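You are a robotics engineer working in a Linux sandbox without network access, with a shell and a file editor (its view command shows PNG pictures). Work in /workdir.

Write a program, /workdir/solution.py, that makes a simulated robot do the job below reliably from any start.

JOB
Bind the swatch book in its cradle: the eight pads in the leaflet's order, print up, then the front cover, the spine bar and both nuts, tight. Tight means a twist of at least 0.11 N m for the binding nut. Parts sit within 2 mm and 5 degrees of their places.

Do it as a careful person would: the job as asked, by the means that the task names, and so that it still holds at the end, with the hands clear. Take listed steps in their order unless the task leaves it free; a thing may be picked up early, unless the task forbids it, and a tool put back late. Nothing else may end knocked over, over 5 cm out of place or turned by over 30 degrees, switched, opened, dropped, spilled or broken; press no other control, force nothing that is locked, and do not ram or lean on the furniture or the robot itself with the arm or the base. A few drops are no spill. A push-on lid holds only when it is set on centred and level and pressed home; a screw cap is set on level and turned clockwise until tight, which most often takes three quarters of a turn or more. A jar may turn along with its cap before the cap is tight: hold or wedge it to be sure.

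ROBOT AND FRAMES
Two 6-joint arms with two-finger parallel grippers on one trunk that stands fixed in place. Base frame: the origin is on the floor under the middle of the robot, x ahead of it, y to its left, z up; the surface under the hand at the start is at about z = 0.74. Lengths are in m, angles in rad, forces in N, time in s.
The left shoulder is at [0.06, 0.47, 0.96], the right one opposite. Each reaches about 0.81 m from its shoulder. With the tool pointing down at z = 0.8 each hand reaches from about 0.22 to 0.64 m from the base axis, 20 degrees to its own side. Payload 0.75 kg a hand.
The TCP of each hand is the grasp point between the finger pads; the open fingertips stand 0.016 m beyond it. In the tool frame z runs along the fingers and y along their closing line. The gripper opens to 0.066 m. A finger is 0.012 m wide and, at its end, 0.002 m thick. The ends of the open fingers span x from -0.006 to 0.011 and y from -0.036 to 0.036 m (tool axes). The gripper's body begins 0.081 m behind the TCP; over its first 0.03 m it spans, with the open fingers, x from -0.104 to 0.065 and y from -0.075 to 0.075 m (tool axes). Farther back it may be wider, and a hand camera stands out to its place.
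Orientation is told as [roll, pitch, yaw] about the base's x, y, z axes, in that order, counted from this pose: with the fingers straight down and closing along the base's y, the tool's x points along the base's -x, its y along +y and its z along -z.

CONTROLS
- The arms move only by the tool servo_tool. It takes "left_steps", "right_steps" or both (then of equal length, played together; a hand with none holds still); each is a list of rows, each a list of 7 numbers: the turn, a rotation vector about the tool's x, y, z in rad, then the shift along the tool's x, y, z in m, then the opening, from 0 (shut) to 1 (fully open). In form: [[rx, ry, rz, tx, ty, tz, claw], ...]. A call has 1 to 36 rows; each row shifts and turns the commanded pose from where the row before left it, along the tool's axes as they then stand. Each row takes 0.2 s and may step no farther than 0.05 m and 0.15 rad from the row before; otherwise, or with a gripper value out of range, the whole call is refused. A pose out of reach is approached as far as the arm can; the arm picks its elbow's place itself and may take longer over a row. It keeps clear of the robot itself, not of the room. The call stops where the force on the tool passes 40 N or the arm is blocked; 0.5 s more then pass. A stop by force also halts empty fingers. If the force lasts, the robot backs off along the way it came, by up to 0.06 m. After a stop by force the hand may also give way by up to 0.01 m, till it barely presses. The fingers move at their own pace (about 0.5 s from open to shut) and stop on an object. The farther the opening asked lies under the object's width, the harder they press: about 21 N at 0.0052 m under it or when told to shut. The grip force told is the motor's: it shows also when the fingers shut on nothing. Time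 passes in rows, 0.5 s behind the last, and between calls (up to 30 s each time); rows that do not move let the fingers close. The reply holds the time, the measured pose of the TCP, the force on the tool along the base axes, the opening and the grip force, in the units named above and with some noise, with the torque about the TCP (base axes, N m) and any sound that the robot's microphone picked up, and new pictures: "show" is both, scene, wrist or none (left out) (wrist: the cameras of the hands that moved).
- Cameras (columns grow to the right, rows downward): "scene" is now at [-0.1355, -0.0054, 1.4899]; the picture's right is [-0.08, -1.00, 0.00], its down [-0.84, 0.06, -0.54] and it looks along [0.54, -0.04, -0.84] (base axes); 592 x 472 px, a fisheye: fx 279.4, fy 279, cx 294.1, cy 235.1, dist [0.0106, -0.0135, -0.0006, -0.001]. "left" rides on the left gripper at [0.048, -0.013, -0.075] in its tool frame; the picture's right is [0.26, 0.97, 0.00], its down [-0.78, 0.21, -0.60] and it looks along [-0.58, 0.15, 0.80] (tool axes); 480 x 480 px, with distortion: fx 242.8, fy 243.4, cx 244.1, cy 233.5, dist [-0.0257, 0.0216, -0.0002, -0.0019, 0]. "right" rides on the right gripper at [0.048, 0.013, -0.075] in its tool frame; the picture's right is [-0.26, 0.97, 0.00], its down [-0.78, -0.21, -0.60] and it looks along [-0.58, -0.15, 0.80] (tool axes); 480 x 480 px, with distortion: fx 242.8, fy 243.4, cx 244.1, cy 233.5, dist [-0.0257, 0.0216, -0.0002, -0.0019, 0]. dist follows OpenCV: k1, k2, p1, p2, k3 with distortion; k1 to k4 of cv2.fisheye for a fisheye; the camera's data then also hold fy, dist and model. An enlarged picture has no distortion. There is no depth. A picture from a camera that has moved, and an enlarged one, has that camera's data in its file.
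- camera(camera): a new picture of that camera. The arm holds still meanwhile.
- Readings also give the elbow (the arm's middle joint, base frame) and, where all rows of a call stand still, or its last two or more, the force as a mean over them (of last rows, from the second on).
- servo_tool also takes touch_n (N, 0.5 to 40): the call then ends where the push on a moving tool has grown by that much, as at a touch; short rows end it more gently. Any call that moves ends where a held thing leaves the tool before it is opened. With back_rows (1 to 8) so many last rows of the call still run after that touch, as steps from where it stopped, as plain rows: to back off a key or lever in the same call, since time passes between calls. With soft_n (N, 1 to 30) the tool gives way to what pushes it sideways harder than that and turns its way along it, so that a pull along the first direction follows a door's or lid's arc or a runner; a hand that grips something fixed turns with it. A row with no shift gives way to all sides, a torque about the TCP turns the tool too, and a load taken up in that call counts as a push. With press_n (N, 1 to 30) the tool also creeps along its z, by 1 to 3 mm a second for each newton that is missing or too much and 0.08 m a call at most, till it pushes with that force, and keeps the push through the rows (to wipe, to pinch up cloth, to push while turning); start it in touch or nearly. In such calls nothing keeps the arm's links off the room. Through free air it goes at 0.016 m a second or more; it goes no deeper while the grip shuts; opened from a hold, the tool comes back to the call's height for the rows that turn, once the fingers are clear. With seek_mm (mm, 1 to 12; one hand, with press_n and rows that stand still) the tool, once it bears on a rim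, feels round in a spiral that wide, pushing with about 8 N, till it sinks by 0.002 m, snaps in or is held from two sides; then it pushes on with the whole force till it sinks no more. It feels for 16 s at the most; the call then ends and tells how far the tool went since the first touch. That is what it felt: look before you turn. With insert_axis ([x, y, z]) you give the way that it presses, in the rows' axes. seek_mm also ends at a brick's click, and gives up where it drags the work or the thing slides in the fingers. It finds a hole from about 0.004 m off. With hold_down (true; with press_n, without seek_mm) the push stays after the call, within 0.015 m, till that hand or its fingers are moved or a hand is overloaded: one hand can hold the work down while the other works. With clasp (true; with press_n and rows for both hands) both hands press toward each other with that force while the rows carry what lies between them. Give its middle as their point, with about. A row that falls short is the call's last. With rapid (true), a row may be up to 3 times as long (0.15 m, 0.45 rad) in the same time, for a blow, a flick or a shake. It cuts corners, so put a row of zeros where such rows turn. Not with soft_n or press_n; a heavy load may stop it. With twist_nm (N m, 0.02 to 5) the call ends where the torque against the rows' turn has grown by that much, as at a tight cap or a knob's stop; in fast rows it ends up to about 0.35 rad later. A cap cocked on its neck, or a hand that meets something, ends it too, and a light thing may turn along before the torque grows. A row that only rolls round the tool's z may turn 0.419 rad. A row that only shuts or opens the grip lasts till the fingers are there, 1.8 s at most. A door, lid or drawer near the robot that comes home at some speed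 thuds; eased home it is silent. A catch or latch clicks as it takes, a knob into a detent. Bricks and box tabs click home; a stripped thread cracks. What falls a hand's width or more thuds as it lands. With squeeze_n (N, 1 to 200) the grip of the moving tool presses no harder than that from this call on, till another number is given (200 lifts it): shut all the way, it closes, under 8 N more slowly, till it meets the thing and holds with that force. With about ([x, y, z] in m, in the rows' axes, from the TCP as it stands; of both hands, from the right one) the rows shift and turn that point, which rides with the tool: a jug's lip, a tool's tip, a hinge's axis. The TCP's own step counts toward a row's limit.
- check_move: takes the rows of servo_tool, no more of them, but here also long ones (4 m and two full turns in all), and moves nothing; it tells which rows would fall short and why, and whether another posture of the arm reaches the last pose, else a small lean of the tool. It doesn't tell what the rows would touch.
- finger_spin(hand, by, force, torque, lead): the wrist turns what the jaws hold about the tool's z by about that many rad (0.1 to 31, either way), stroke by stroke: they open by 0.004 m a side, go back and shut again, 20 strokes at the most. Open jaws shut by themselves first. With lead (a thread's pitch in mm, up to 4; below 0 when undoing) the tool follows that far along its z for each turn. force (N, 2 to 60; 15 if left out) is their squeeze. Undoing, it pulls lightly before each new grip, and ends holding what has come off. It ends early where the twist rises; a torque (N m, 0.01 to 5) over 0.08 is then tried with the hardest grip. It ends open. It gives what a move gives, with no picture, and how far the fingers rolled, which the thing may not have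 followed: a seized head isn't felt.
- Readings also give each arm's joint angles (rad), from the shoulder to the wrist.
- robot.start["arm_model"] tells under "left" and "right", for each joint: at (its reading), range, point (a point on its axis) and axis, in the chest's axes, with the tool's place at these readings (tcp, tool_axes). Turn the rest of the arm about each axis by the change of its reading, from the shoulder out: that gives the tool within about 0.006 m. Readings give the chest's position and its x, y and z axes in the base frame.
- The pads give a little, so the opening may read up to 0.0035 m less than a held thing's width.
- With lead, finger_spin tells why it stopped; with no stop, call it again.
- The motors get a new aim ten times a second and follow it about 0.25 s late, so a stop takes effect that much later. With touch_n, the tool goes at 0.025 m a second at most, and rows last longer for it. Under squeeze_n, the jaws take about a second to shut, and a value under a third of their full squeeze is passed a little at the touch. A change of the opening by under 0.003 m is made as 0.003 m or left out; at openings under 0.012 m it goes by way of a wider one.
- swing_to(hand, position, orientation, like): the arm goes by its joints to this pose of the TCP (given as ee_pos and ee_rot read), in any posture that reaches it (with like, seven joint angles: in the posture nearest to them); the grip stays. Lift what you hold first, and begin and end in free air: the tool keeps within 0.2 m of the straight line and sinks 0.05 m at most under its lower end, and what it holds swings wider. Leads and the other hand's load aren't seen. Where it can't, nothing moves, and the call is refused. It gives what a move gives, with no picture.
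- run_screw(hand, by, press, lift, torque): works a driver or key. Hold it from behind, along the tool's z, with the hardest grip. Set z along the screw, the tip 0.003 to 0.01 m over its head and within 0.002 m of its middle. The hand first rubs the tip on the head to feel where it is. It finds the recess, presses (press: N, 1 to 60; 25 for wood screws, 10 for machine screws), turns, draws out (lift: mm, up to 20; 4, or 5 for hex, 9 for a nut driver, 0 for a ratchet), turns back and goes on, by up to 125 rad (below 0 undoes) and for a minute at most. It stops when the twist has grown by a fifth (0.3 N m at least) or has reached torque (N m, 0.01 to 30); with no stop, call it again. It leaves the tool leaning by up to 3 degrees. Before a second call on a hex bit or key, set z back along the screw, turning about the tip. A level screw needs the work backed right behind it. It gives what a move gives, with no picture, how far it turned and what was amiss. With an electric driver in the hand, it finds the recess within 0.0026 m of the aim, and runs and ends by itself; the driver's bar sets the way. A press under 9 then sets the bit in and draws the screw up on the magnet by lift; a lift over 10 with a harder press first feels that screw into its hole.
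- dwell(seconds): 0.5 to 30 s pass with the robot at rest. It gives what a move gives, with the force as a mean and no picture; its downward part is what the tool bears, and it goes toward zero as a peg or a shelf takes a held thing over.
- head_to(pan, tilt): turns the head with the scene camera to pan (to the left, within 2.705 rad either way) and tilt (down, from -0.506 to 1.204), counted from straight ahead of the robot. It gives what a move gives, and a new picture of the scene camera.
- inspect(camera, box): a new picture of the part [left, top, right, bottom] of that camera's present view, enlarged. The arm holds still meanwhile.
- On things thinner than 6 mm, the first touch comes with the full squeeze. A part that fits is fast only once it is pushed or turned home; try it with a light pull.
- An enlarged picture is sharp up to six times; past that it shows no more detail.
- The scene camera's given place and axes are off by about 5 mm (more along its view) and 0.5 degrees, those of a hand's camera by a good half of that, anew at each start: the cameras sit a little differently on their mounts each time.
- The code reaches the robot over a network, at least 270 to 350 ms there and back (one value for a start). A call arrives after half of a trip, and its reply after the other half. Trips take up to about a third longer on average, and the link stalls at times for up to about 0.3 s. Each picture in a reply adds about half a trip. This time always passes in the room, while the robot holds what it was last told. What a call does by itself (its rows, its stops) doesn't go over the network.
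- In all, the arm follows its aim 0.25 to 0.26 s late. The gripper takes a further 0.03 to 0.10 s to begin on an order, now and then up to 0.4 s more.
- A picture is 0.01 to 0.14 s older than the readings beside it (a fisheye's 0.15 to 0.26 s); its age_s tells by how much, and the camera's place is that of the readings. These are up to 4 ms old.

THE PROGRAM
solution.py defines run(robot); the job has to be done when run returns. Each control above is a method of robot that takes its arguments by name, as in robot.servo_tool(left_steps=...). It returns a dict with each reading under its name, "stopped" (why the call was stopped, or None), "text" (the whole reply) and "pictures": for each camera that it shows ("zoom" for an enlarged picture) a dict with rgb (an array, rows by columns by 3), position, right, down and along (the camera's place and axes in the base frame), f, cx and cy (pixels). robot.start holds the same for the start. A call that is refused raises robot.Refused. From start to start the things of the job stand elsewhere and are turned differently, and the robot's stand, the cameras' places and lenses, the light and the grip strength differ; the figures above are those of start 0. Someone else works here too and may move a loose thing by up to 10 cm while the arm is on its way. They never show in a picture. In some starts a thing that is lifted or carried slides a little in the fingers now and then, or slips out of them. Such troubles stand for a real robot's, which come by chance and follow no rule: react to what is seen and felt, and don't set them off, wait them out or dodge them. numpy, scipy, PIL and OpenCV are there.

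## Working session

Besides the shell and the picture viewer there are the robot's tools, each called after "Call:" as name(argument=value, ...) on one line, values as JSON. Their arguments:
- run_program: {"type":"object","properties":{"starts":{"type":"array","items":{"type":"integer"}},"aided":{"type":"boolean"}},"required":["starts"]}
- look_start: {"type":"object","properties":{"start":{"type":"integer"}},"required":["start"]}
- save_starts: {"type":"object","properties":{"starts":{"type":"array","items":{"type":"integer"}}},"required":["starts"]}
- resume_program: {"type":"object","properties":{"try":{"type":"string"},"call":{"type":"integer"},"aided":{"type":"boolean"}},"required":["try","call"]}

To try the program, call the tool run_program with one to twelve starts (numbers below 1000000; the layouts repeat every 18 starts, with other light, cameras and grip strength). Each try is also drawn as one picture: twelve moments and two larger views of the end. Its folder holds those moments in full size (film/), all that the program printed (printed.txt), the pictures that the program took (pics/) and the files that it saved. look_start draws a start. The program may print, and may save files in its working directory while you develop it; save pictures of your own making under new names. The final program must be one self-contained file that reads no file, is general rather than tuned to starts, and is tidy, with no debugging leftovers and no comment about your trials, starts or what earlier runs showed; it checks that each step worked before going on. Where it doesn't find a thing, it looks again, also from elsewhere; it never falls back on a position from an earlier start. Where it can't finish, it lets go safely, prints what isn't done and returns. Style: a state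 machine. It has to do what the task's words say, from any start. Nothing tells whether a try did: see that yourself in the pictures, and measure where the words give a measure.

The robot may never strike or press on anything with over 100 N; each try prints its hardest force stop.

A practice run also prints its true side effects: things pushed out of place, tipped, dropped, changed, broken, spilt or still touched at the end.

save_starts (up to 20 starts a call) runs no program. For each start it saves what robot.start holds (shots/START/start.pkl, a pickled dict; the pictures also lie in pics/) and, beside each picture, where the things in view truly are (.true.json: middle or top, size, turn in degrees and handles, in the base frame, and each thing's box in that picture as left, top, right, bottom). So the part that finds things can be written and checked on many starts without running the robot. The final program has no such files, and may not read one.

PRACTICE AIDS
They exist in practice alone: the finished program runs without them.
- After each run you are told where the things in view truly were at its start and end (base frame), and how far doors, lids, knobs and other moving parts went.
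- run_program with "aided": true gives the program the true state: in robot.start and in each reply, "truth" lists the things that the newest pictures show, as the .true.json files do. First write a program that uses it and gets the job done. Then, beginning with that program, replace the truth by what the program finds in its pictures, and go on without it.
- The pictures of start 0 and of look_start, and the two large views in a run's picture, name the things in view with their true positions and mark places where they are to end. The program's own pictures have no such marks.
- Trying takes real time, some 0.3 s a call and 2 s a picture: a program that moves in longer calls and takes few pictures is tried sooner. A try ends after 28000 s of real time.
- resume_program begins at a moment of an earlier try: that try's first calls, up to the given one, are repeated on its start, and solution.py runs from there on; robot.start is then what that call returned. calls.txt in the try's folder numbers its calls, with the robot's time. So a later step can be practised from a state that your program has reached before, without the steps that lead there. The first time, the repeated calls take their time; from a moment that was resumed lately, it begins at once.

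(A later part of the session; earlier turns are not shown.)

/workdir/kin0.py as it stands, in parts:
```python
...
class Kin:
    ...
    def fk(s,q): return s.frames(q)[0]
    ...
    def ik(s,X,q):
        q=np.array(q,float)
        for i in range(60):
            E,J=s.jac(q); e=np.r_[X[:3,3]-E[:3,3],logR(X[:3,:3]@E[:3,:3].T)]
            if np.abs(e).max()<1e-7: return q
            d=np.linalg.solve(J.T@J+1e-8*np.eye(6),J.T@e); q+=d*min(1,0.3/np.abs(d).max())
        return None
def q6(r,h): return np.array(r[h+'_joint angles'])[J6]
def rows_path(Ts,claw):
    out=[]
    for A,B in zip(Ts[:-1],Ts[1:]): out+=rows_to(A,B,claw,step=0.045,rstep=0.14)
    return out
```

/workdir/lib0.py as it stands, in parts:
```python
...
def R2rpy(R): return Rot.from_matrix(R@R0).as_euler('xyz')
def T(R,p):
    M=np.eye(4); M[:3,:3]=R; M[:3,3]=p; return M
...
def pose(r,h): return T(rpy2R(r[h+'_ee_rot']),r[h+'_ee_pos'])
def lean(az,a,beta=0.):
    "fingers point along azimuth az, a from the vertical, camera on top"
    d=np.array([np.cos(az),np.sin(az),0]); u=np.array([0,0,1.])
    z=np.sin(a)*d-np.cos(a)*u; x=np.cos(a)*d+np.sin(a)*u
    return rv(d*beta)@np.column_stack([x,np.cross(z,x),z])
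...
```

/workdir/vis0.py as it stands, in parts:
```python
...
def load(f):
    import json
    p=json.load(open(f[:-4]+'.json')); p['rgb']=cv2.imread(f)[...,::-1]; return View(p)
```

```bash
cd /workdir && ls && ls runs/007_start9 runs/007_start9/pics | head -100 && cat e4.py && cat lib0.py kin0.py
```

```text
an2.py
an3.py
an4.py
an5.py
e1.py
e2.py
e3.py
e4.py
kin0.py
lib0.py
mont.py
pics
runs
shots
solution.py
start0
tmp
vis0.py
runs/007_start9:
calls.txt
film
film.png
pics
printed.txt
solution.py

runs/007_start9/pics:
000_left.json
000_left.png
000_right.json
000_right.png
000_scene.json
000_scene.png
002_right.json
002_right.png
004_left.json
004_left.png
005_left.json
005_left.png
005_right.json
005_right.png
007_left.json
007_left.png
007_right.json
007_right.png
008_left.json
008_left.png
008_right.json
008_right.png
009_left.json
009_left.png
009_right.json
009_right.png
011_left.json
011_left.png
011_right.json
011_right.png
012_left.json
012_left.png
012_right.json
012_right.png
013_left.json
013_left.png
013_right.json
013_right.png
016_right.json
016_right.png
017_zoom.json
017_zoom.png
020_right.json
020_right.png
021_zoom.json
021_zoom.png
023_left.json
023_left.png
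026_right.json
026_right.png
027_zoom.json
027_zoom.png
029_right.json
029_right.png
032_left.json
032_left.png
033_zoom.json
033_zoom.png
034_zoom.json
034_zoom.png
036_left.json
036_left.png
037_zoom.json
037_zoom.png
040_left.json
040_left.png
041_zoom.json
041_zoom.png
043_left.json
043_left.png
046_right.json
046_right.png
049_left.json
049_left.png
050_zoom.json
050_zoom.png
051_zoom.json
051_zoom.png
052_scene.json
052_scene.png
054_right.json
054_right.png
055_zoom.json
055_zoom.png
def run(robot):
    def sw(h,R,p):
        r=robot.swing_to(hand=h,position=list(p),orientation=R2rpy(R).tolist()); show(r,h); return robot.camera(camera=h)['pictures'][h]
    # fingers at several openings over the plain table
    sw('right',lean(np.pi/2,0.0),[0.40,-0.40,0.93])
    sw('left',lean(-np.pi/2,0.6),[0.44,0.36,0.82])
    for c in (1,.8,.6,.4,.25,0,1):
        r=robot.servo_tool(left_steps=[[0,0,0,0,0,0,c]]*3,right_steps=[[0,0,0,0,0,0,c]]*3,show='wrist'); show(r,'left'); show(r,'right')
    p=sw('right',lean(np.pi/2,0.7),[0.40,-0.31,0.81])
    zoom(robot,'right',p,[0.387,-0.334,0.746],60)
    p=sw('right',R0,[0.33,-0.34,0.80])
    zoom(robot,'right',p,[0.387,-0.334,0.746],60)
    sw('left',lean(-np.pi/2,0.6),[0.44,0.30,0.95])
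    # low view along the rest
    p=sw('right',lean(np.pi/2,0.7)@rv([0,0,np.pi]),[0.44,-0.40,0.86]) 
    zoom(robot,'right',p,[0.42,-0.25,0.75],70)
    sw('right',R0,[0.33,-0.34,0.95])
    p=sw('left',rv([0,0,-0.9])@rv([0,-0.45,0])@R0,[0.45,0.10,0.86])
    zoom(robot,'left',p,[0.535,0.04,0.815],45)
    zoom(robot,'left',p,[0.535,-0.06,0.815],45)
    p=sw('left',lean(-np.pi/2,0.6),[0.52,0.04,0.85])
    zoom(robot,'left',p,[0.535,0.04,0.815],45)
    p=sw('left',lean(-np.pi/2,0.6),[0.40,0.03,0.82])
    zoom(robot,'left',p,[0.397,0.03,0.76],70)
    # the right gripper from the side
    sw('left',R0,[0.22,0.2,1.0])
    p=sw('right',rv([0,0,0.7])@R0,[0.45,-0.05,0.90])
    p=sw('left',rv([0,0,-0.87])@rv([0,-0.95,0])@R0,[0.33,0.10,0.93])
    zoom(robot,'left',p,[0.45,-0.05,0.96],110)
    zoom(robot,'left',p,[0.45,-0.05,0.91],45)
    r=robot.head_to(pan=0,tilt=0.95); p=r['pictures']['scene']
    sw('right',lean(np.pi/2,0.7),[0.45,-0.05,0.90])
    zoom(robot,'scene',p,[0.45,-0.1,0.95],40)
import numpy as np, cv2, pickle, time
from scipy.spatial.transform import Rotation as Rot
np.set_printoptions(precision=4,suppress=True,linewidth=200)
R0=np.diag([-1.,1.,-1.])
def rv(v): return Rot.from_rotvec(v).as_matrix()
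def logR(R): return Rot.from_matrix(R).as_rotvec()
def rpy2R(r): return Rot.from_euler('xyz',r).as_matrix()@R0
def R2rpy(R): return Rot.from_matrix(R@R0).as_euler('xyz')
def T(R,p):
    M=np.eye(4); M[:3,:3]=R; M[:3,3]=p; return M
def inv(M): return T(M[:3,:3].T,-M[:3,:3].T@M[:3,3])
def pose(r,h): return T(rpy2R(r[h+'_ee_rot']),r[h+'_ee_pos'])
def lean(az,a,beta=0.):
    "fingers point along azimuth az, a from the vertical, camera on top"
    d=np.array([np.cos(az),np.sin(az),0]); u=np.array([0,0,1.])
    z=np.sin(a)*d-np.cos(a)*u; x=np.cos(a)*d+np.sin(a)*u
    return rv(d*beta)@np.column_stack([x,np.cross(z,x),z])
def rows_to(A,B,claw,step=0.03,rstep=0.12,n=None):
    dp=B[:3,3]-A[:3,3]; w=logR(A[:3,:3].T@B[:3,:3])
    if n is None: n=max(1,int(np.ceil(max(np.linalg.norm(dp)/step,np.linalg.norm(w)/rstep))))
    out=[]
    for i in range(n):
        Ri=A[:3,:3]@rv(w*i/n)
        out.append([*map(float,w/n),*map(float,Ri.T@dp/n),float(claw)])
    return out
def camT(p): return T(np.column_stack([p['right'],p['down'],p['along']]),p['position'])
def proj(p,X):
    d=(np.array(X,float)-p['position']); x,y,z=d@p['right'],d@p['down'],d@p['along']
    if p.get('model')=='fisheye':
        rr=np.hypot(x,y); th=np.arctan2(rr,z)
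        return p['cx']+p['f']*th*x/rr, p['cy']+p['f']*th*y/rr
    return p['cx']+p['f']*x/z, p['cy']+p['f']*y/z
def zoom(robot,cam,p,X,h):
    u,v=proj(p,X)
    return robot.inspect(camera=cam,box=[int(u-h),int(v-h),int(u+h),int(v+h)])['pictures']['zoom']
def show(r,h,tag=''):
    print(tag,'t',r['time'],'p',r[h+'_ee_pos'],'r',r[h+'_ee_rot'],'F',r[h+'_contact_force'],'M',r[h+'_moment'],'w',r[h+'_width'],r[h+'_finger_force'],'q',r[h+'_joint angles'],r['stopped'] or '')
J6=[0,1,3,4,5,6]
class Kin:
    def __init__(s,start,h):
        m=start['arm_model'][h]; c=np.array([0,0,0.96])
        s.at=np.array(m['at'])[J6]; s.rng=np.array(m['range'])[J6]
        s.pt=np.array(m['point'])[J6]+c; s.ax=np.array(m['axis'])[J6]; s.ax/=np.linalg.norm(s.ax,axis=1)[:,None]
        R=np.array(m['tool_axes']).T; u,_,v=np.linalg.svd(R); s.T0=T(u@v,np.array(m['tcp'])+c)
    def frames(s,q):
        M=np.eye(4); P=[];A=[];Ms=[]
        for j in range(6):
            P.append(M[:3,:3]@s.pt[j]+M[:3,3]); A.append(M[:3,:3]@s.ax[j])
            R=rv(s.ax[j]*(q[j]-s.at[j])); M=M@T(R,s.pt[j]-R@s.pt[j]); Ms.append(M)
        return M@s.T0,np.array(P),np.array(A)
    def fk(s,q): return s.frames(q)[0]
    def jac(s,q):
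        E,P,A=s.frames(q); return E,np.vstack([np.cross(A,E[:3,3]-P).T,A.T])
    def ik(s,X,q):
        q=np.array(q,float)
        for i in range(60):
            E,J=s.jac(q); e=np.r_[X[:3,3]-E[:3,3],logR(X[:3,:3]@E[:3,:3].T)]
            if np.abs(e).max()<1e-7: return q
            d=np.linalg.solve(J.T@J+1e-8*np.eye(6),J.T@e); q+=d*min(1,0.3/np.abs(d).max())
        return None
def q6(r,h): return np.array(r[h+'_joint angles'])[J6]
def rows_path(Ts,claw):
    out=[]
    for A,B in zip(Ts[:-1],Ts[1:]): out+=rows_to(A,B,claw,step=0.045,rstep=0.14)
    return out
```

```bash
cd /workdir && cat vis0.py && cat mont.py && cat runs/007_start9/printed.txt | head -80 && cat runs/007_start9/calls.txt
```

```text
class View:
    def __init__(s,p):
        s.rgb=np.asarray(p['rgb']); s.img=cv2.GaussianBlur(s.rgb.astype(np.float32),(0,0),0.7)
        R=np.column_stack([p['right'],p['down'],p['along']]); u,_,v=np.linalg.svd(R)
        s.T=T(u@v,p['position']); s.f=np.array([p['f'],p.get('fy',p['f'])]); s.c=np.array([p['cx'],p['cy']])
        s.k=p.get('dist'); s.model=p.get('model'); s.mask=None
    def pix(s,X):
        X=np.asarray(X,float); z=np.maximum(X[...,2:],1e-4); x=X[...,:2]/z
        if s.k is not None:
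            r2=(x**2).sum(-1,keepdims=True); k=s.k
            if s.model=='fisheye':
                r=np.sqrt(r2)+1e-12; t=np.arctan(r); t2=t*t
                x=x*t*(1+t2*(k[0]+t2*(k[1]+t2*(k[2]+t2*k[3]))))/r
            else:
                a,b=x[...,:1],x[...,1:]
                x=x*(1+r2*(k[0]+r2*k[1]))+np.concatenate([2*k[2]*a*b+k[3]*(r2+2*a*a),k[2]*(r2+2*b*b)+2*k[3]*a*b],-1)
        return x*s.f+s.c
    def sample(s,uv):
        sh=uv.shape[:-1]; m=uv.reshape(-1,sh[-1] if len(sh)>1 else 1,2).astype(np.float32)
        return cv2.remap(s.img,m[...,0],m[...,1],cv2.INTER_LINEAR,borderMode=cv2.BORDER_REPLICATE).reshape(*sh,3)
    def ok(s,uv,m=3):
        H,W=s.rgb.shape[:2]; g=(uv[...,0]>m)&(uv[...,0]<W-1-m)&(uv[...,1]>m)&(uv[...,1]<H-1-m)
        if s.mask is not None:
            i=np.clip(uv,0,[W-1,H-1]).astype(int); g&=s.mask[i[...,1],i[...,0]]==0
        return g
def ap(M,X): return np.asarray(X)@M[:3,:3].T+M[:3,3]
def plate(L,W,hy,hr,step=0.003):
    P=[];N=[];K=[]
    for sg in (1,-1):
        for t in np.arange(-L/2+.003,L/2-.0029,step): P.append([t,sg*W/2,0]); N.append([0,sg,0]); K.append(0 if sg>0 else 1)
        for t in np.linspace(-W/2+.003,W/2-.003,max(5,int(W/step))): P.append([sg*L/2,t,0]); N.append([sg,0,0]); K.append(2 if sg>0 else 3)
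        for a in np.arange(16)*np.pi/8:
            d=np.array([np.cos(a),np.sin(a),0]); P.append(np.array([sg*.05,hy,0])+hr*d); N.append(-d); K.append(4 if sg>0 else 5)
    return np.array(P),np.array(N,float),np.array(K)
def find_edges(v,M,P,N,c0,L):
    "M: part to camera"
    uv=v.pix(ap(M,P)); t=v.pix(ap(M,P+1e-4*np.cross(N,[0,0,1.])))-uv; o=v.pix(ap(M,P+1e-4*N))-uv
    n=np.stack([t[:,1],-t[:,0]],1); n/=np.linalg.norm(n,axis=1)[:,None]+1e-12; n*=np.sign((n*o).sum(1))[:,None]
    k=np.arange(-L-3,L+3.01,0.5); S=uv[:,None]+k[None,:,None]*n[:,None]
    d=np.linalg.norm(v.sample(S)-c0,axis=-1)
    g=d[:,7:-5]-d[:,5:-7]; inner=d[:,:-12]; kk=k[6:-6]
    sc=g/(1+(inner/(0.18*np.linalg.norm(c0)+8))**2)*np.exp(-0.5*(kk/(L*0.8))**2)*v.ok(S[:,6:-6])
    i=np.clip(sc.argmax(1),1,len(kk)-2); r=np.arange(len(P))
    a,b,c=g[r,i-1],g[r,i],g[r,i+1]
    off=kk[i]+0.5*np.clip(0.5*(a-c)/np.minimum(a-2*b+c,-1e-6),-1,1)
    good=(sc[r,i]>2.5)&v.ok(uv)&(ap(M,P)[:,2]>0.02)
    return uv+off[:,None]*n,n,good
def twist(x): return T(rv(x[3:]),x[:3])
def load(f):
    import json
    p=json.load(open(f[:-4]+'.json')); p['rgb']=cv2.imread(f)[...,::-1]; return View(p)
import sys,cv2,numpy as np,os
def mont(files,out,cols=3,size=None,rot=False):
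    ims=[]
    for f in files:
        im=cv2.imread(f) if isinstance(f,str) else f.copy()
        if rot: im=im[::-1,::-1].copy()
        if size: 
            s=size/max(im.shape[:2]); im=cv2.resize(im,None,fx=s,fy=s,interpolation=cv2.INTER_AREA if s<1 else cv2.INTER_CUBIC)
        if isinstance(f,str): cv2.putText(im,os.path.basename(f)[:-4],(3,14),0,0.5,(0,255,255),1)
        ims.append(im)
    H=max(i.shape[0] for i in ims); W=max(i.shape[1] for i in ims)
    rows=(len(ims)+cols-1)//cols
    M=np.zeros((rows*H,cols*W,3),np.uint8)
    for k,im in enumerate(ims):
        r,c=divmod(k,cols); M[r*H:r*H+im.shape[0],c*W:c*W+im.shape[1]]=im
    cv2.imwrite(out,M)
if __name__=='__main__':
    out,cols,size=sys.argv[1],int(sys.argv[2]),int(sys.argv[3])
    mont(sys.argv[4:],out,cols,size or None)
 t 1.7 p [0.3993, -0.3995, 0.9292] r [-0.007, -0.004, -1.562] F [0.5, 0.2, 3.8] M [-0.02, 0.16, -0.03] w 0.066 0.1 q [0.206, 0.056, 0.0, 1.953, -0.002, 1.14, 1.768] 
 t 4.3 p [0.4385, 0.3602, 0.817] r [0.005, 0.594, 1.566] F [2.4, 0.6, 1.8] M [-0.04, 0.1, -0.17] w 0.066 0.0 q [-0.005, 0.436, 0.0, 1.977, 0.785, 0.915, 1.004] 
 t 6.4 p [0.4382, 0.3601, 0.8166] r [0.007, 0.595, 1.567] F [2.6, 0.7, 2.2] M [-0.07, 0.1, -0.18] w 0.066 0.1 q [-0.005, 0.436, 0.0, 1.979, 0.787, 0.913, 1.004] 
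 t 6.4 p [0.3988, -0.3997, 0.928] r [-0.009, -0.004, -1.564] F [0.3, 1.3, 3.3] M [-0.02, 0.17, 0.05] w 0.066 0.0 q [0.206, 0.058, 0.0, 1.957, -0.002, 1.136, 1.768] 
 t 8.4 p [0.4381, 0.3597, 0.8165] r [0.009, 0.597, 1.57] F [-2.5, -0.4, 1.1] M [0.19, -0.14, -0.02] w 0.053 0.0 q [-0.005, 0.438, 0.0, 1.979, 0.791, 0.913, 1.004] 
 t 8.4 p [0.3986, -0.3997, 0.9277] r [-0.009, -0.003, -1.565] F [0.8, 0.5, 1.3] M [-0.04, 0.21, 0.0] w 0.053 0.0 q [0.206, 0.058, 0.0, 1.957, -0.002, 1.136, 1.772] 
 t 10.4 p [0.4382, 0.3596, 0.8166] r [0.005, 0.598, 1.565] F [0.4, -0.4, 1.3] M [0.07, -0.05, -0.01] w 0.04 0.0 q [-0.005, 0.438, 0.0, 1.981, 0.792, 0.913, 0.998] 
 t 10.4 p [0.3983, -0.3997, 0.927] r [-0.011, -0.004, -1.569] F [-1.2, 0.8, 2.3] M [0.0, 0.12, 0.03] w 0.04 0.1 q [0.206, 0.059, 0.0, 1.957, -0.002, 1.136, 1.773] 
 t 12.4 p [0.4378, 0.3598, 0.8164] r [0.012, 0.597, 1.574] F [-0.7, -0.1, 1.2] M [0.11, -0.07, 0.0] w 0.026 0.1 q [-0.005, 0.438, 0.0, 1.981, 0.792, 0.913, 1.005] 
 t 12.4 p [0.3983, -0.3997, 0.9268] r [-0.01, -0.003, -1.567] F [-2.2, -0.2, 0.9] M [-0.01, -0.07, -0.02] w 0.026 0.1 q [0.206, 0.059, 0.0, 1.958, -0.002, 1.136, 1.773] 
 t 14.5 p [0.4377, 0.3597, 0.8163] r [0.011, 0.599, 1.573] F [-0.2, 0.2, 2.1] M [0.12, -0.04, -0.01] w 0.0161 0.0 q [-0.005, 0.438, 0.0, 1.981, 0.792, 0.913, 1.004] 
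 t 14.5 p [0.3983, -0.3998, 0.9267] r [-0.01, -0.003, -1.567] F [-1.8, -0.1, 1.2] M [0.0, -0.05, -0.01] w 0.0161 0.1 q [0.204, 0.059, 0.0, 1.958, -0.002, 1.136, 1.772] 
 t 16.6 p [0.4374, 0.3599, 0.8163] r [0.011, 0.599, 1.571] F [-2.8, -0.3, 1.1] M [0.14, -0.12, 0.04] w 0.0 25.7 q [-0.007, 0.438, 0.0, 1.981, 0.792, 0.915, 1.002] 
 t 16.6 p [0.3983, -0.3998, 0.9266] r [-0.012, -0.005, -1.567] F [-1.5, -0.3, 1.4] M [0.0, -0.04, 0.01] w 0.0 25.7 q [0.204, 0.059, 0.0, 1.958, -0.002, 1.136, 1.772] 
 t 18.8 p [0.4373, 0.3601, 0.8161] r [0.016, 0.599, 1.578] F [-2.2, 0.1, 2.1] M [0.14, -0.15, 0.02] w 0.0657 0.0 q [-0.007, 0.44, 0.0, 1.981, 0.792, 0.915, 1.007] 
 t 18.8 p [0.3983, -0.4001, 0.9264] r [-0.012, -0.005, -1.567] F [-1.5, 0.0, 0.0] M [0.06, -0.02, 0.01] w 0.066 0.0 q [0.204, 0.059, 0.0, 1.958, -0.002, 1.136, 1.772] 
 t 21.4 p [0.3985, -0.3089, 0.809] r [-0.009, 0.7, -1.565] F [1.9, 0.0, 2.7] M [0.1, 0.12, 0.12] w 0.066 0.0 q [0.094, 0.414, 0.0, 2.136, 1.031, 0.848, 0.845] 
 t 24.7 p [0.3271, -0.3425, 0.7936] r [-0.009, 0.023, -0.007] F [6.1, 1.8, -3.1] M [-0.13, 0.19, -0.04] w 0.066 0.1 q [0.445, 0.234, 0.0, 2.292, 0.003, 0.641, 0.447] 
 t 27.2 p [0.436, 0.301, 0.9346] r [0.045, 0.597, 1.599] F [-0.7, -0.3, -3.9] M [-0.07, -0.15, 0.14] w 0.0657 0.0 q [0.147, 0.213, 0.0, 1.848, 0.674, 1.121, 1.417] 
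 t 30.7 p [0.4345, -0.3993, 0.8549] r [0.025, -0.693, 1.553] F [-6.9, 1.3, 0.5] M [-0.21, -0.14, -0.08] w 0.066 0.1 q [-0.148, 0.377, 0.0, 1.962, 0.785, 1.096, -2.19] 
 t 34.8 p [0.3314, -0.3404, 0.9435] r [-0.002, 0.016, 0.002] F [6.0, 3.3, -1.3] M [0.14, -0.13, 0.0] w 0.066 0.0 q [0.443, -0.099, 0.0, 2.086, 0.005, 1.171, 0.438] 
 t 37.7 p [0.4448, 0.1046, 0.8508] r [-0.009, -0.421, -0.89] F [-5.6, 6.1, 2.0] M [0.04, 0.23, -0.01] w 0.0657 0.1 q [0.733, 0.503, 0.0, 1.634, 0.129, 0.595, -0.251] 
 t 42.0 p [0.5154, 0.0427, 0.839] r [0.016, 0.581, 1.574] F [-10.7, 7.5, 0.9] M [-0.06, -0.21, 0.06] w 0.0657 0.0 q [0.606, 0.902, 0.0, 0.983, 0.581, 0.995, 1.916] 
 t 44.8 p [0.396, 0.0342, 0.8] r [0.035, 0.574, 1.585] F [8.6, -6.7, -5.2] M [0.11, 0.12, -0.15] w 0.0657 0.1 q [0.764, 0.691, 0.0, 1.545, 0.752, 0.646, 1.784] 
 t 47.8 p [0.2215, 0.1981, 0.9937] r [0.011, 0.012, 0.007] F [4.0, -5.6, 0.5] M [-0.23, -0.08, 0.02] w 0.0657 0.1 q [1.031, -0.105, 0.0, 1.916, 0.005, 1.346, 1.037] 
 t 51.1 p [0.4478, -0.0524, 0.8909] r [-0.002, 0.019, 0.696] F [-10.9, -11.8, -2.8] M [0.18, -0.14, -0.05] w 0.066 0.0 q [0.822, 0.911, 0.0, 0.679, 0.0, 1.571, 0.126] 
 t 54.3 p [0.3277, 0.0995, 0.9276] r [-0.012, -0.939, -0.864] F [1.4, -0.9, 2.7] M [0.11, 0.18, -0.04] w 0.0657 0.0 q [0.981, 0.073, 0.0, 2.269, 0.541, -0.159, -0.466] 
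 t 60.2 p [0.4466, -0.0518, 0.8788] r [-0.032, 0.668, -1.581] F [8.6, 6.6, -2.6] M [-0.09, 0.09, 0.16] w 0.066 0.1 q [0.644, 0.616, 0.0, 1.421, 0.757, 0.841, 1.77] 
1 1.7 s swing_to
2 2.0 s camera
3 4.3 s swing_to
4 4.7 s camera
5 6.4 s servo_tool
6 8.4 s servo_tool
7 10.4 s servo_tool
8 12.4 s servo_tool
9 14.5 s servo_tool
10 16.6 s servo_tool
11 18.8 s servo_tool
12 21.4 s swing_to
13 21.7 s camera
14 22.3 s inspect
15 24.7 s swing_to
16 25.1 s camera
17 25.6 s inspect
18 27.2 s swing_to
19 27.5 s camera
20 30.7 s swing_to
21 31.1 s camera
22 31.6 s inspect
23 34.8 s swing_to
24 35.2 s camera
25 37.7 s swing_to
26 38.0 s camera
27 38.6 s inspect
28 39.1 s inspect
29 42.0 s swing_to
30 42.3 s camera
31 42.9 s inspect
32 44.8 s swing_to
33 45.1 s camera
34 45.7 s inspect
35 47.8 s swing_to
36 48.2 s camera
37 51.1 s swing_to
38 51.4 s camera
39 54.3 s swing_to
40 54.7 s camera
41 55.3 s inspect
42 55.8 s inspect
43 57.7 s head_to
44 60.2 s swing_to
45 60.5 s camera
46 61.1 s inspect
```

```bash
cd /workdir && P=runs/007_start9/pics && python3 mont.py tmp/a.png 4 400 $P/005_right.png $P/008_right.png $P/011_right.png $P/012_right.png $P/005_left.png $P/008_left.png $P/011_left.png $P/012_left.png && python3 mont.py tmp/b.png 3 480 $P/016_right.png $P/017_zoom.png $P/021_zoom.png $P/020_right.png $P/026_right.png $P/027_zoom.png && python3 mont.py tmp/c.png 4 440 $P/032_left.png $P/033_zoom.png $P/034_zoom.png $P/036_left.png $P/037_zoom.png $P/040_left.png $P/041_zoom.png $P/043_left.png && python3 mont.py tmp/d.png 3 520 $P/049_left.png $P/050_zoom.png $P/051_zoom.png $P/052_scene.png $P/055_zoom.png $P/054_right.png
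```

```text
(no output)
```

View /workdir/tmp/a.png

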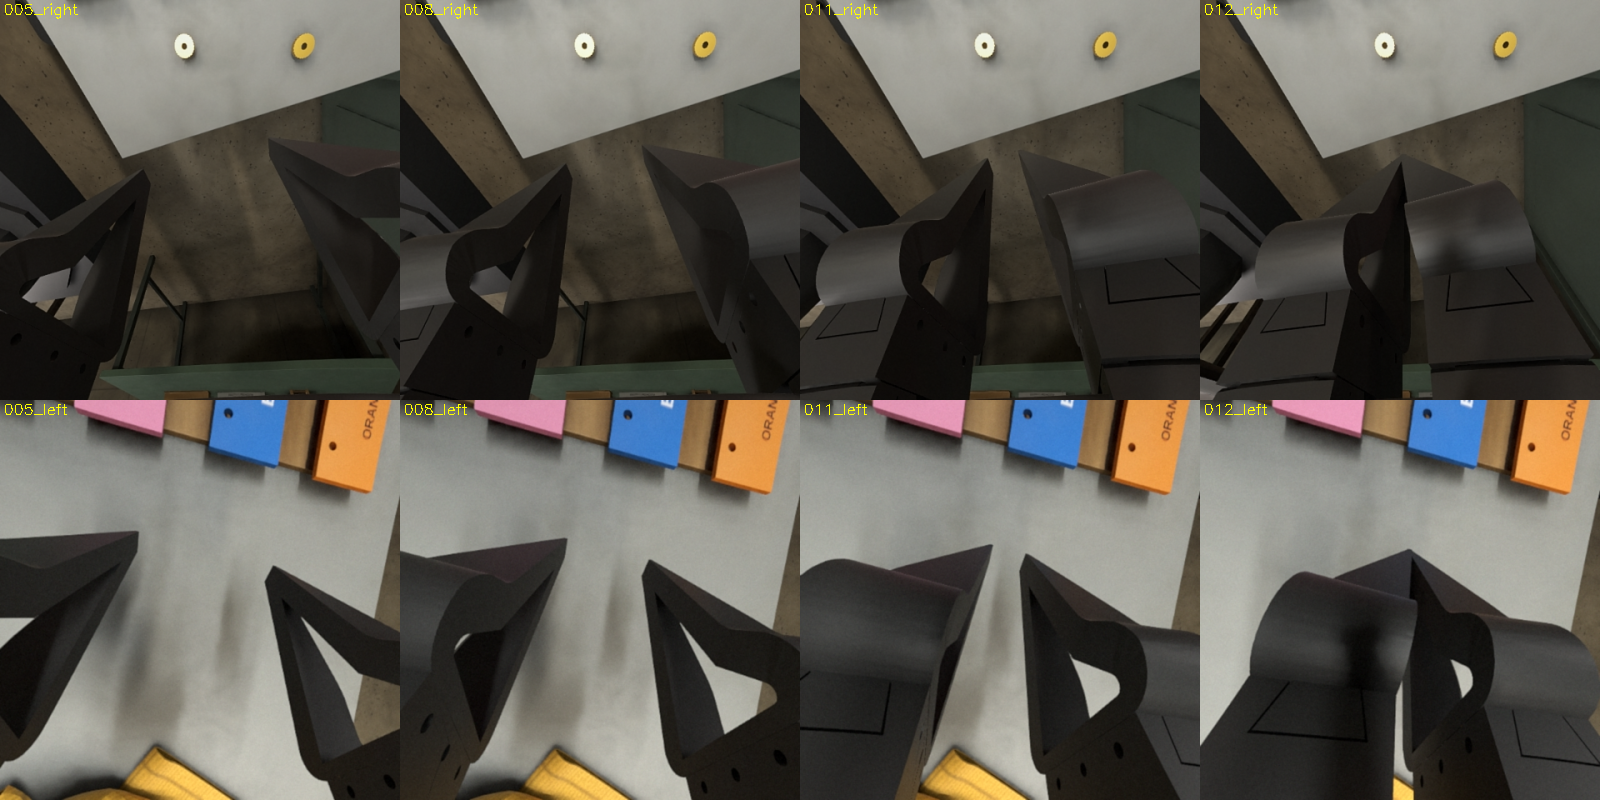

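View /workdir/tmp/b.png

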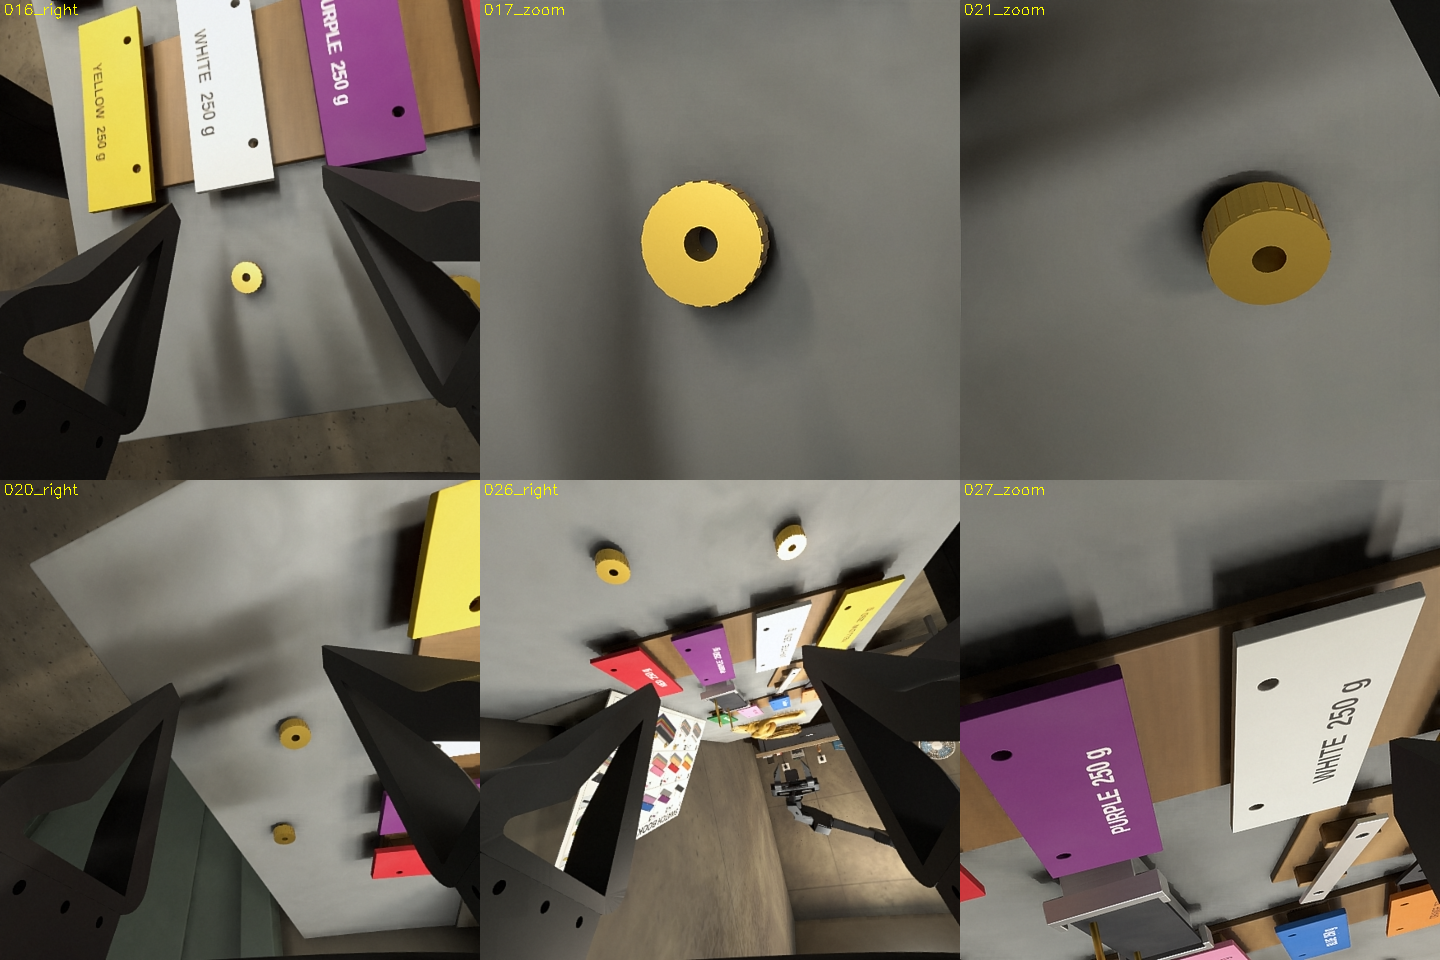

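View /workdir/tmp/c.png

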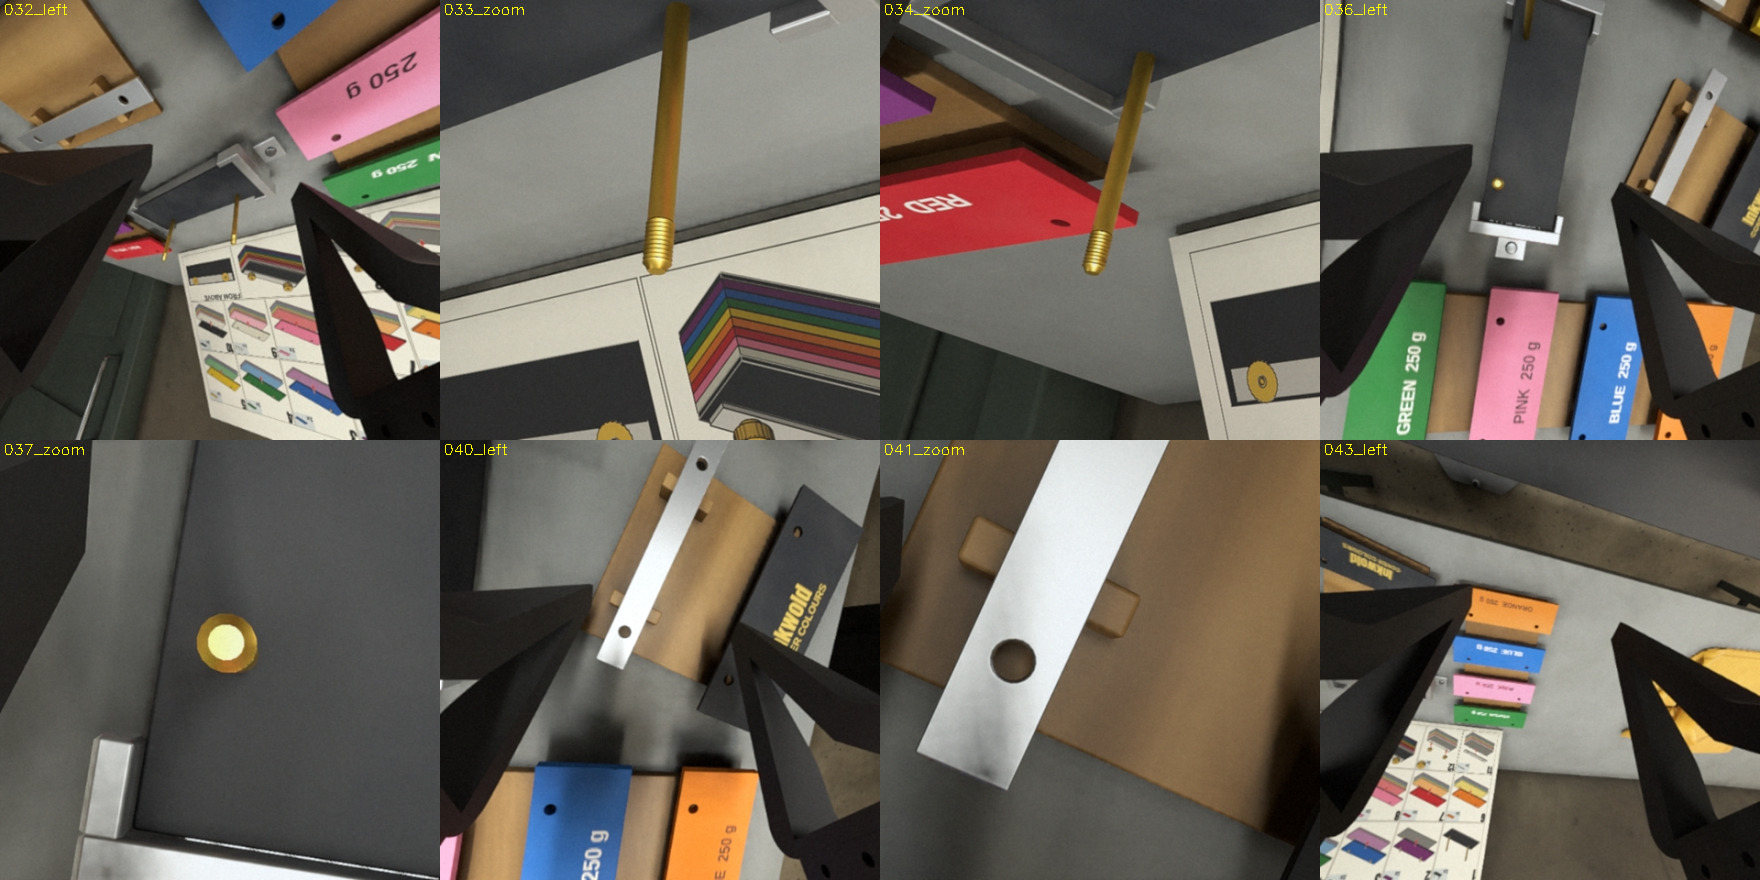

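View /workdir/tmp/d.png

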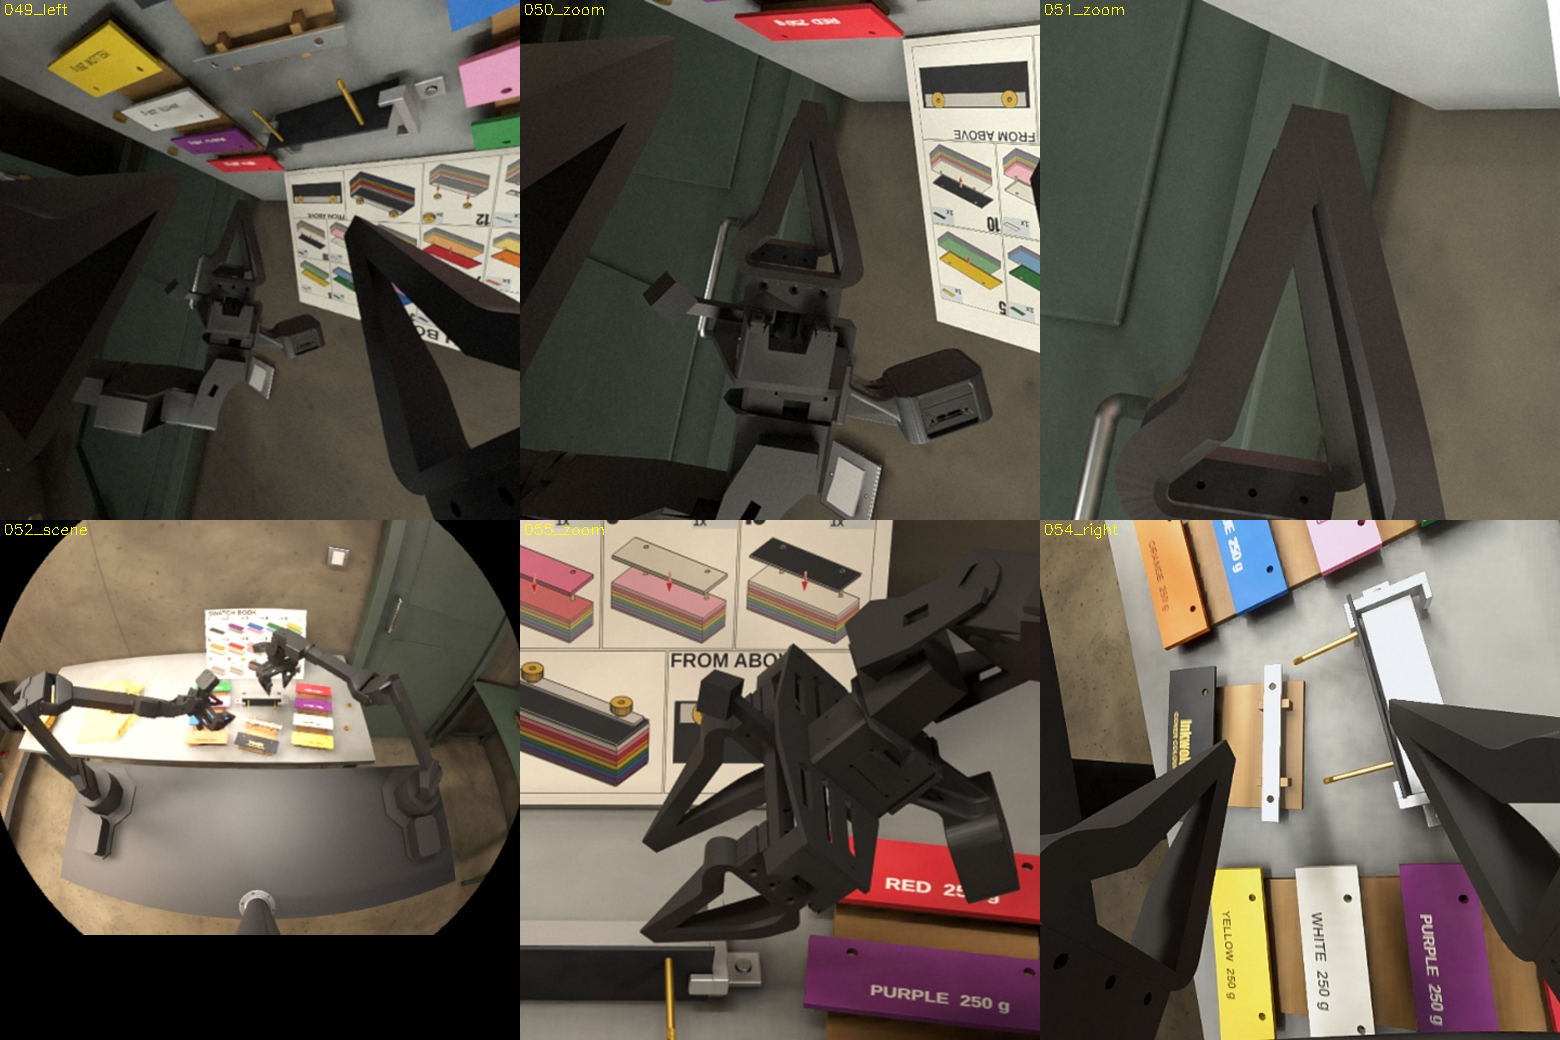

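```bash
cd /workdir && python3 -c "
import json
d=json.load(open('shots/9/pics/000_scene.true.json'))
print(json.dumps(d)[:1500])
"
cat > e5.py <<'EOF'
def run(robot):
    h='left'; K=Kin(robot.start,h); log=[]
    X=T(lean(-np.pi/2,0.65),[0.518,0.02,0.90])
    r=robot.swing_to(hand=h,position=X[:3,3].tolist(),orientation=R2rpy(X[:3,:3]).tolist())
    qc=K.ik(X,q6(r,h)); st={'C':X,'qc':qc}
    def rec(r,tag):
        q=K.ik(pose(r,h),q6(r,h)); log.append((tag,r['time'],st['qc'].copy(),q,q6(r,h),pose(r,h),r[h+'_contact_force'],r[h+'_moment']))
    def go(qs,tag,hold=0):
        Ts=[st['C']]+[K.fk(q) for q in qs]
        r=robot.servo_tool(left_steps=rows_path(Ts,1)+[[0,0,0,0,0,0,1]]*hold); st['C']=Ts[-1]; st['qc']=np.array(qs[-1]); rec(r,tag)
    rec(r,'start')
    for i in range(6): rec(robot.dwell(seconds=0.7),'dwell')
    for i in range(10): go([st['qc']],'zero')
    e=np.eye(6)
    for j,d in ((0,.0007),(5,.0015),(4,.0015)):
        for i in range(14): go([st['qc']+d*e[j]],'plain%d'%j)
        for i in range(14):
            q=st['qc']+d*e[j]; go([q+0.008*e[1],q],'kick%d'%j)
    for j,d in ((1,.002),(2,.002)):
        for sg in (1,-1):
            for i in range(20): go([st['qc']+sg*d*e[j]],'plain%d'%j)
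    pickle.dump(log,open('log.pkl','wb'))
EOF
cat lib0.py kin0.py e5.py > solution.py
```

```text
{"time_s": 0.0, "things": [{"name": "purple swatch pad", "centre": [0.49, -0.215, 0.76], "size": [0.15, 0.052, 0.005], "yaw": -98.0, "tilt": 0, "foot_top_z": [0.758, 0.763], "box": [398, 147, 443, 178]}, {"name": "blue swatch pad", "centre": [0.416, 0.187, 0.76], "size": [0.15, 0.052, 0.005], "yaw": -89.0, "tilt": 0, "foot_top_z": [0.758, 0.763], "box": [276, 132, 326, 155]}, {"name": "green swatch pad", "centre": [0.584, 0.191, 0.76], "size": [0.15, 0.052, 0.005], "yaw": -89.0, "tilt": 0, "foot_top_z": [0.758, 0.763], "box": [292, 101, 336, 120]}, {"name": "yellow swatch pad", "centre": [0.324, -0.19, 0.76], "size": [0.15, 0.052, 0.005], "yaw": -98.0, "tilt": 0, "foot_top_z": [0.758, 0.763], "box": [384, 184, 433, 218]}, {"name": "orange swatch pad", "centre": [0.332, 0.185, 0.76], "size": [0.15, 0.052, 0.005], "yaw": -89.0, "tilt": 0, "foot_top_z": [0.758, 0.763], "box": [267, 150, 319, 176]}, {"name": "red swatch pad", "centre": [0.573, -0.227, 0.76], "size": [0.15, 0.052, 0.005], "yaw": -98.0, "tilt": 0, "foot_top_z": [0.758, 0.763], "box": [404, 132, 446, 160]}, {"name": "pink swatch pad", "centre": [0.5, 0.189, 0.76], "size": [0.15, 0.052, 0.005], "yaw": -89.0, "tilt": 0, "foot_top_z": [0.758, 0.763], "box": [284, 116, 332, 136]}, {"name": "white swatch pad", "centre": [0.407, -0.203, 0.76], "size": [0.15, 0.052, 0.005], "yaw": -98.0, "tilt": 0, "foot_top_z": [0.758, 0.763], "box": [392, 165, 438, 197]}, {"name": "front cover", "centre": [0.314, 0.007, 0.759], "size": [
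```

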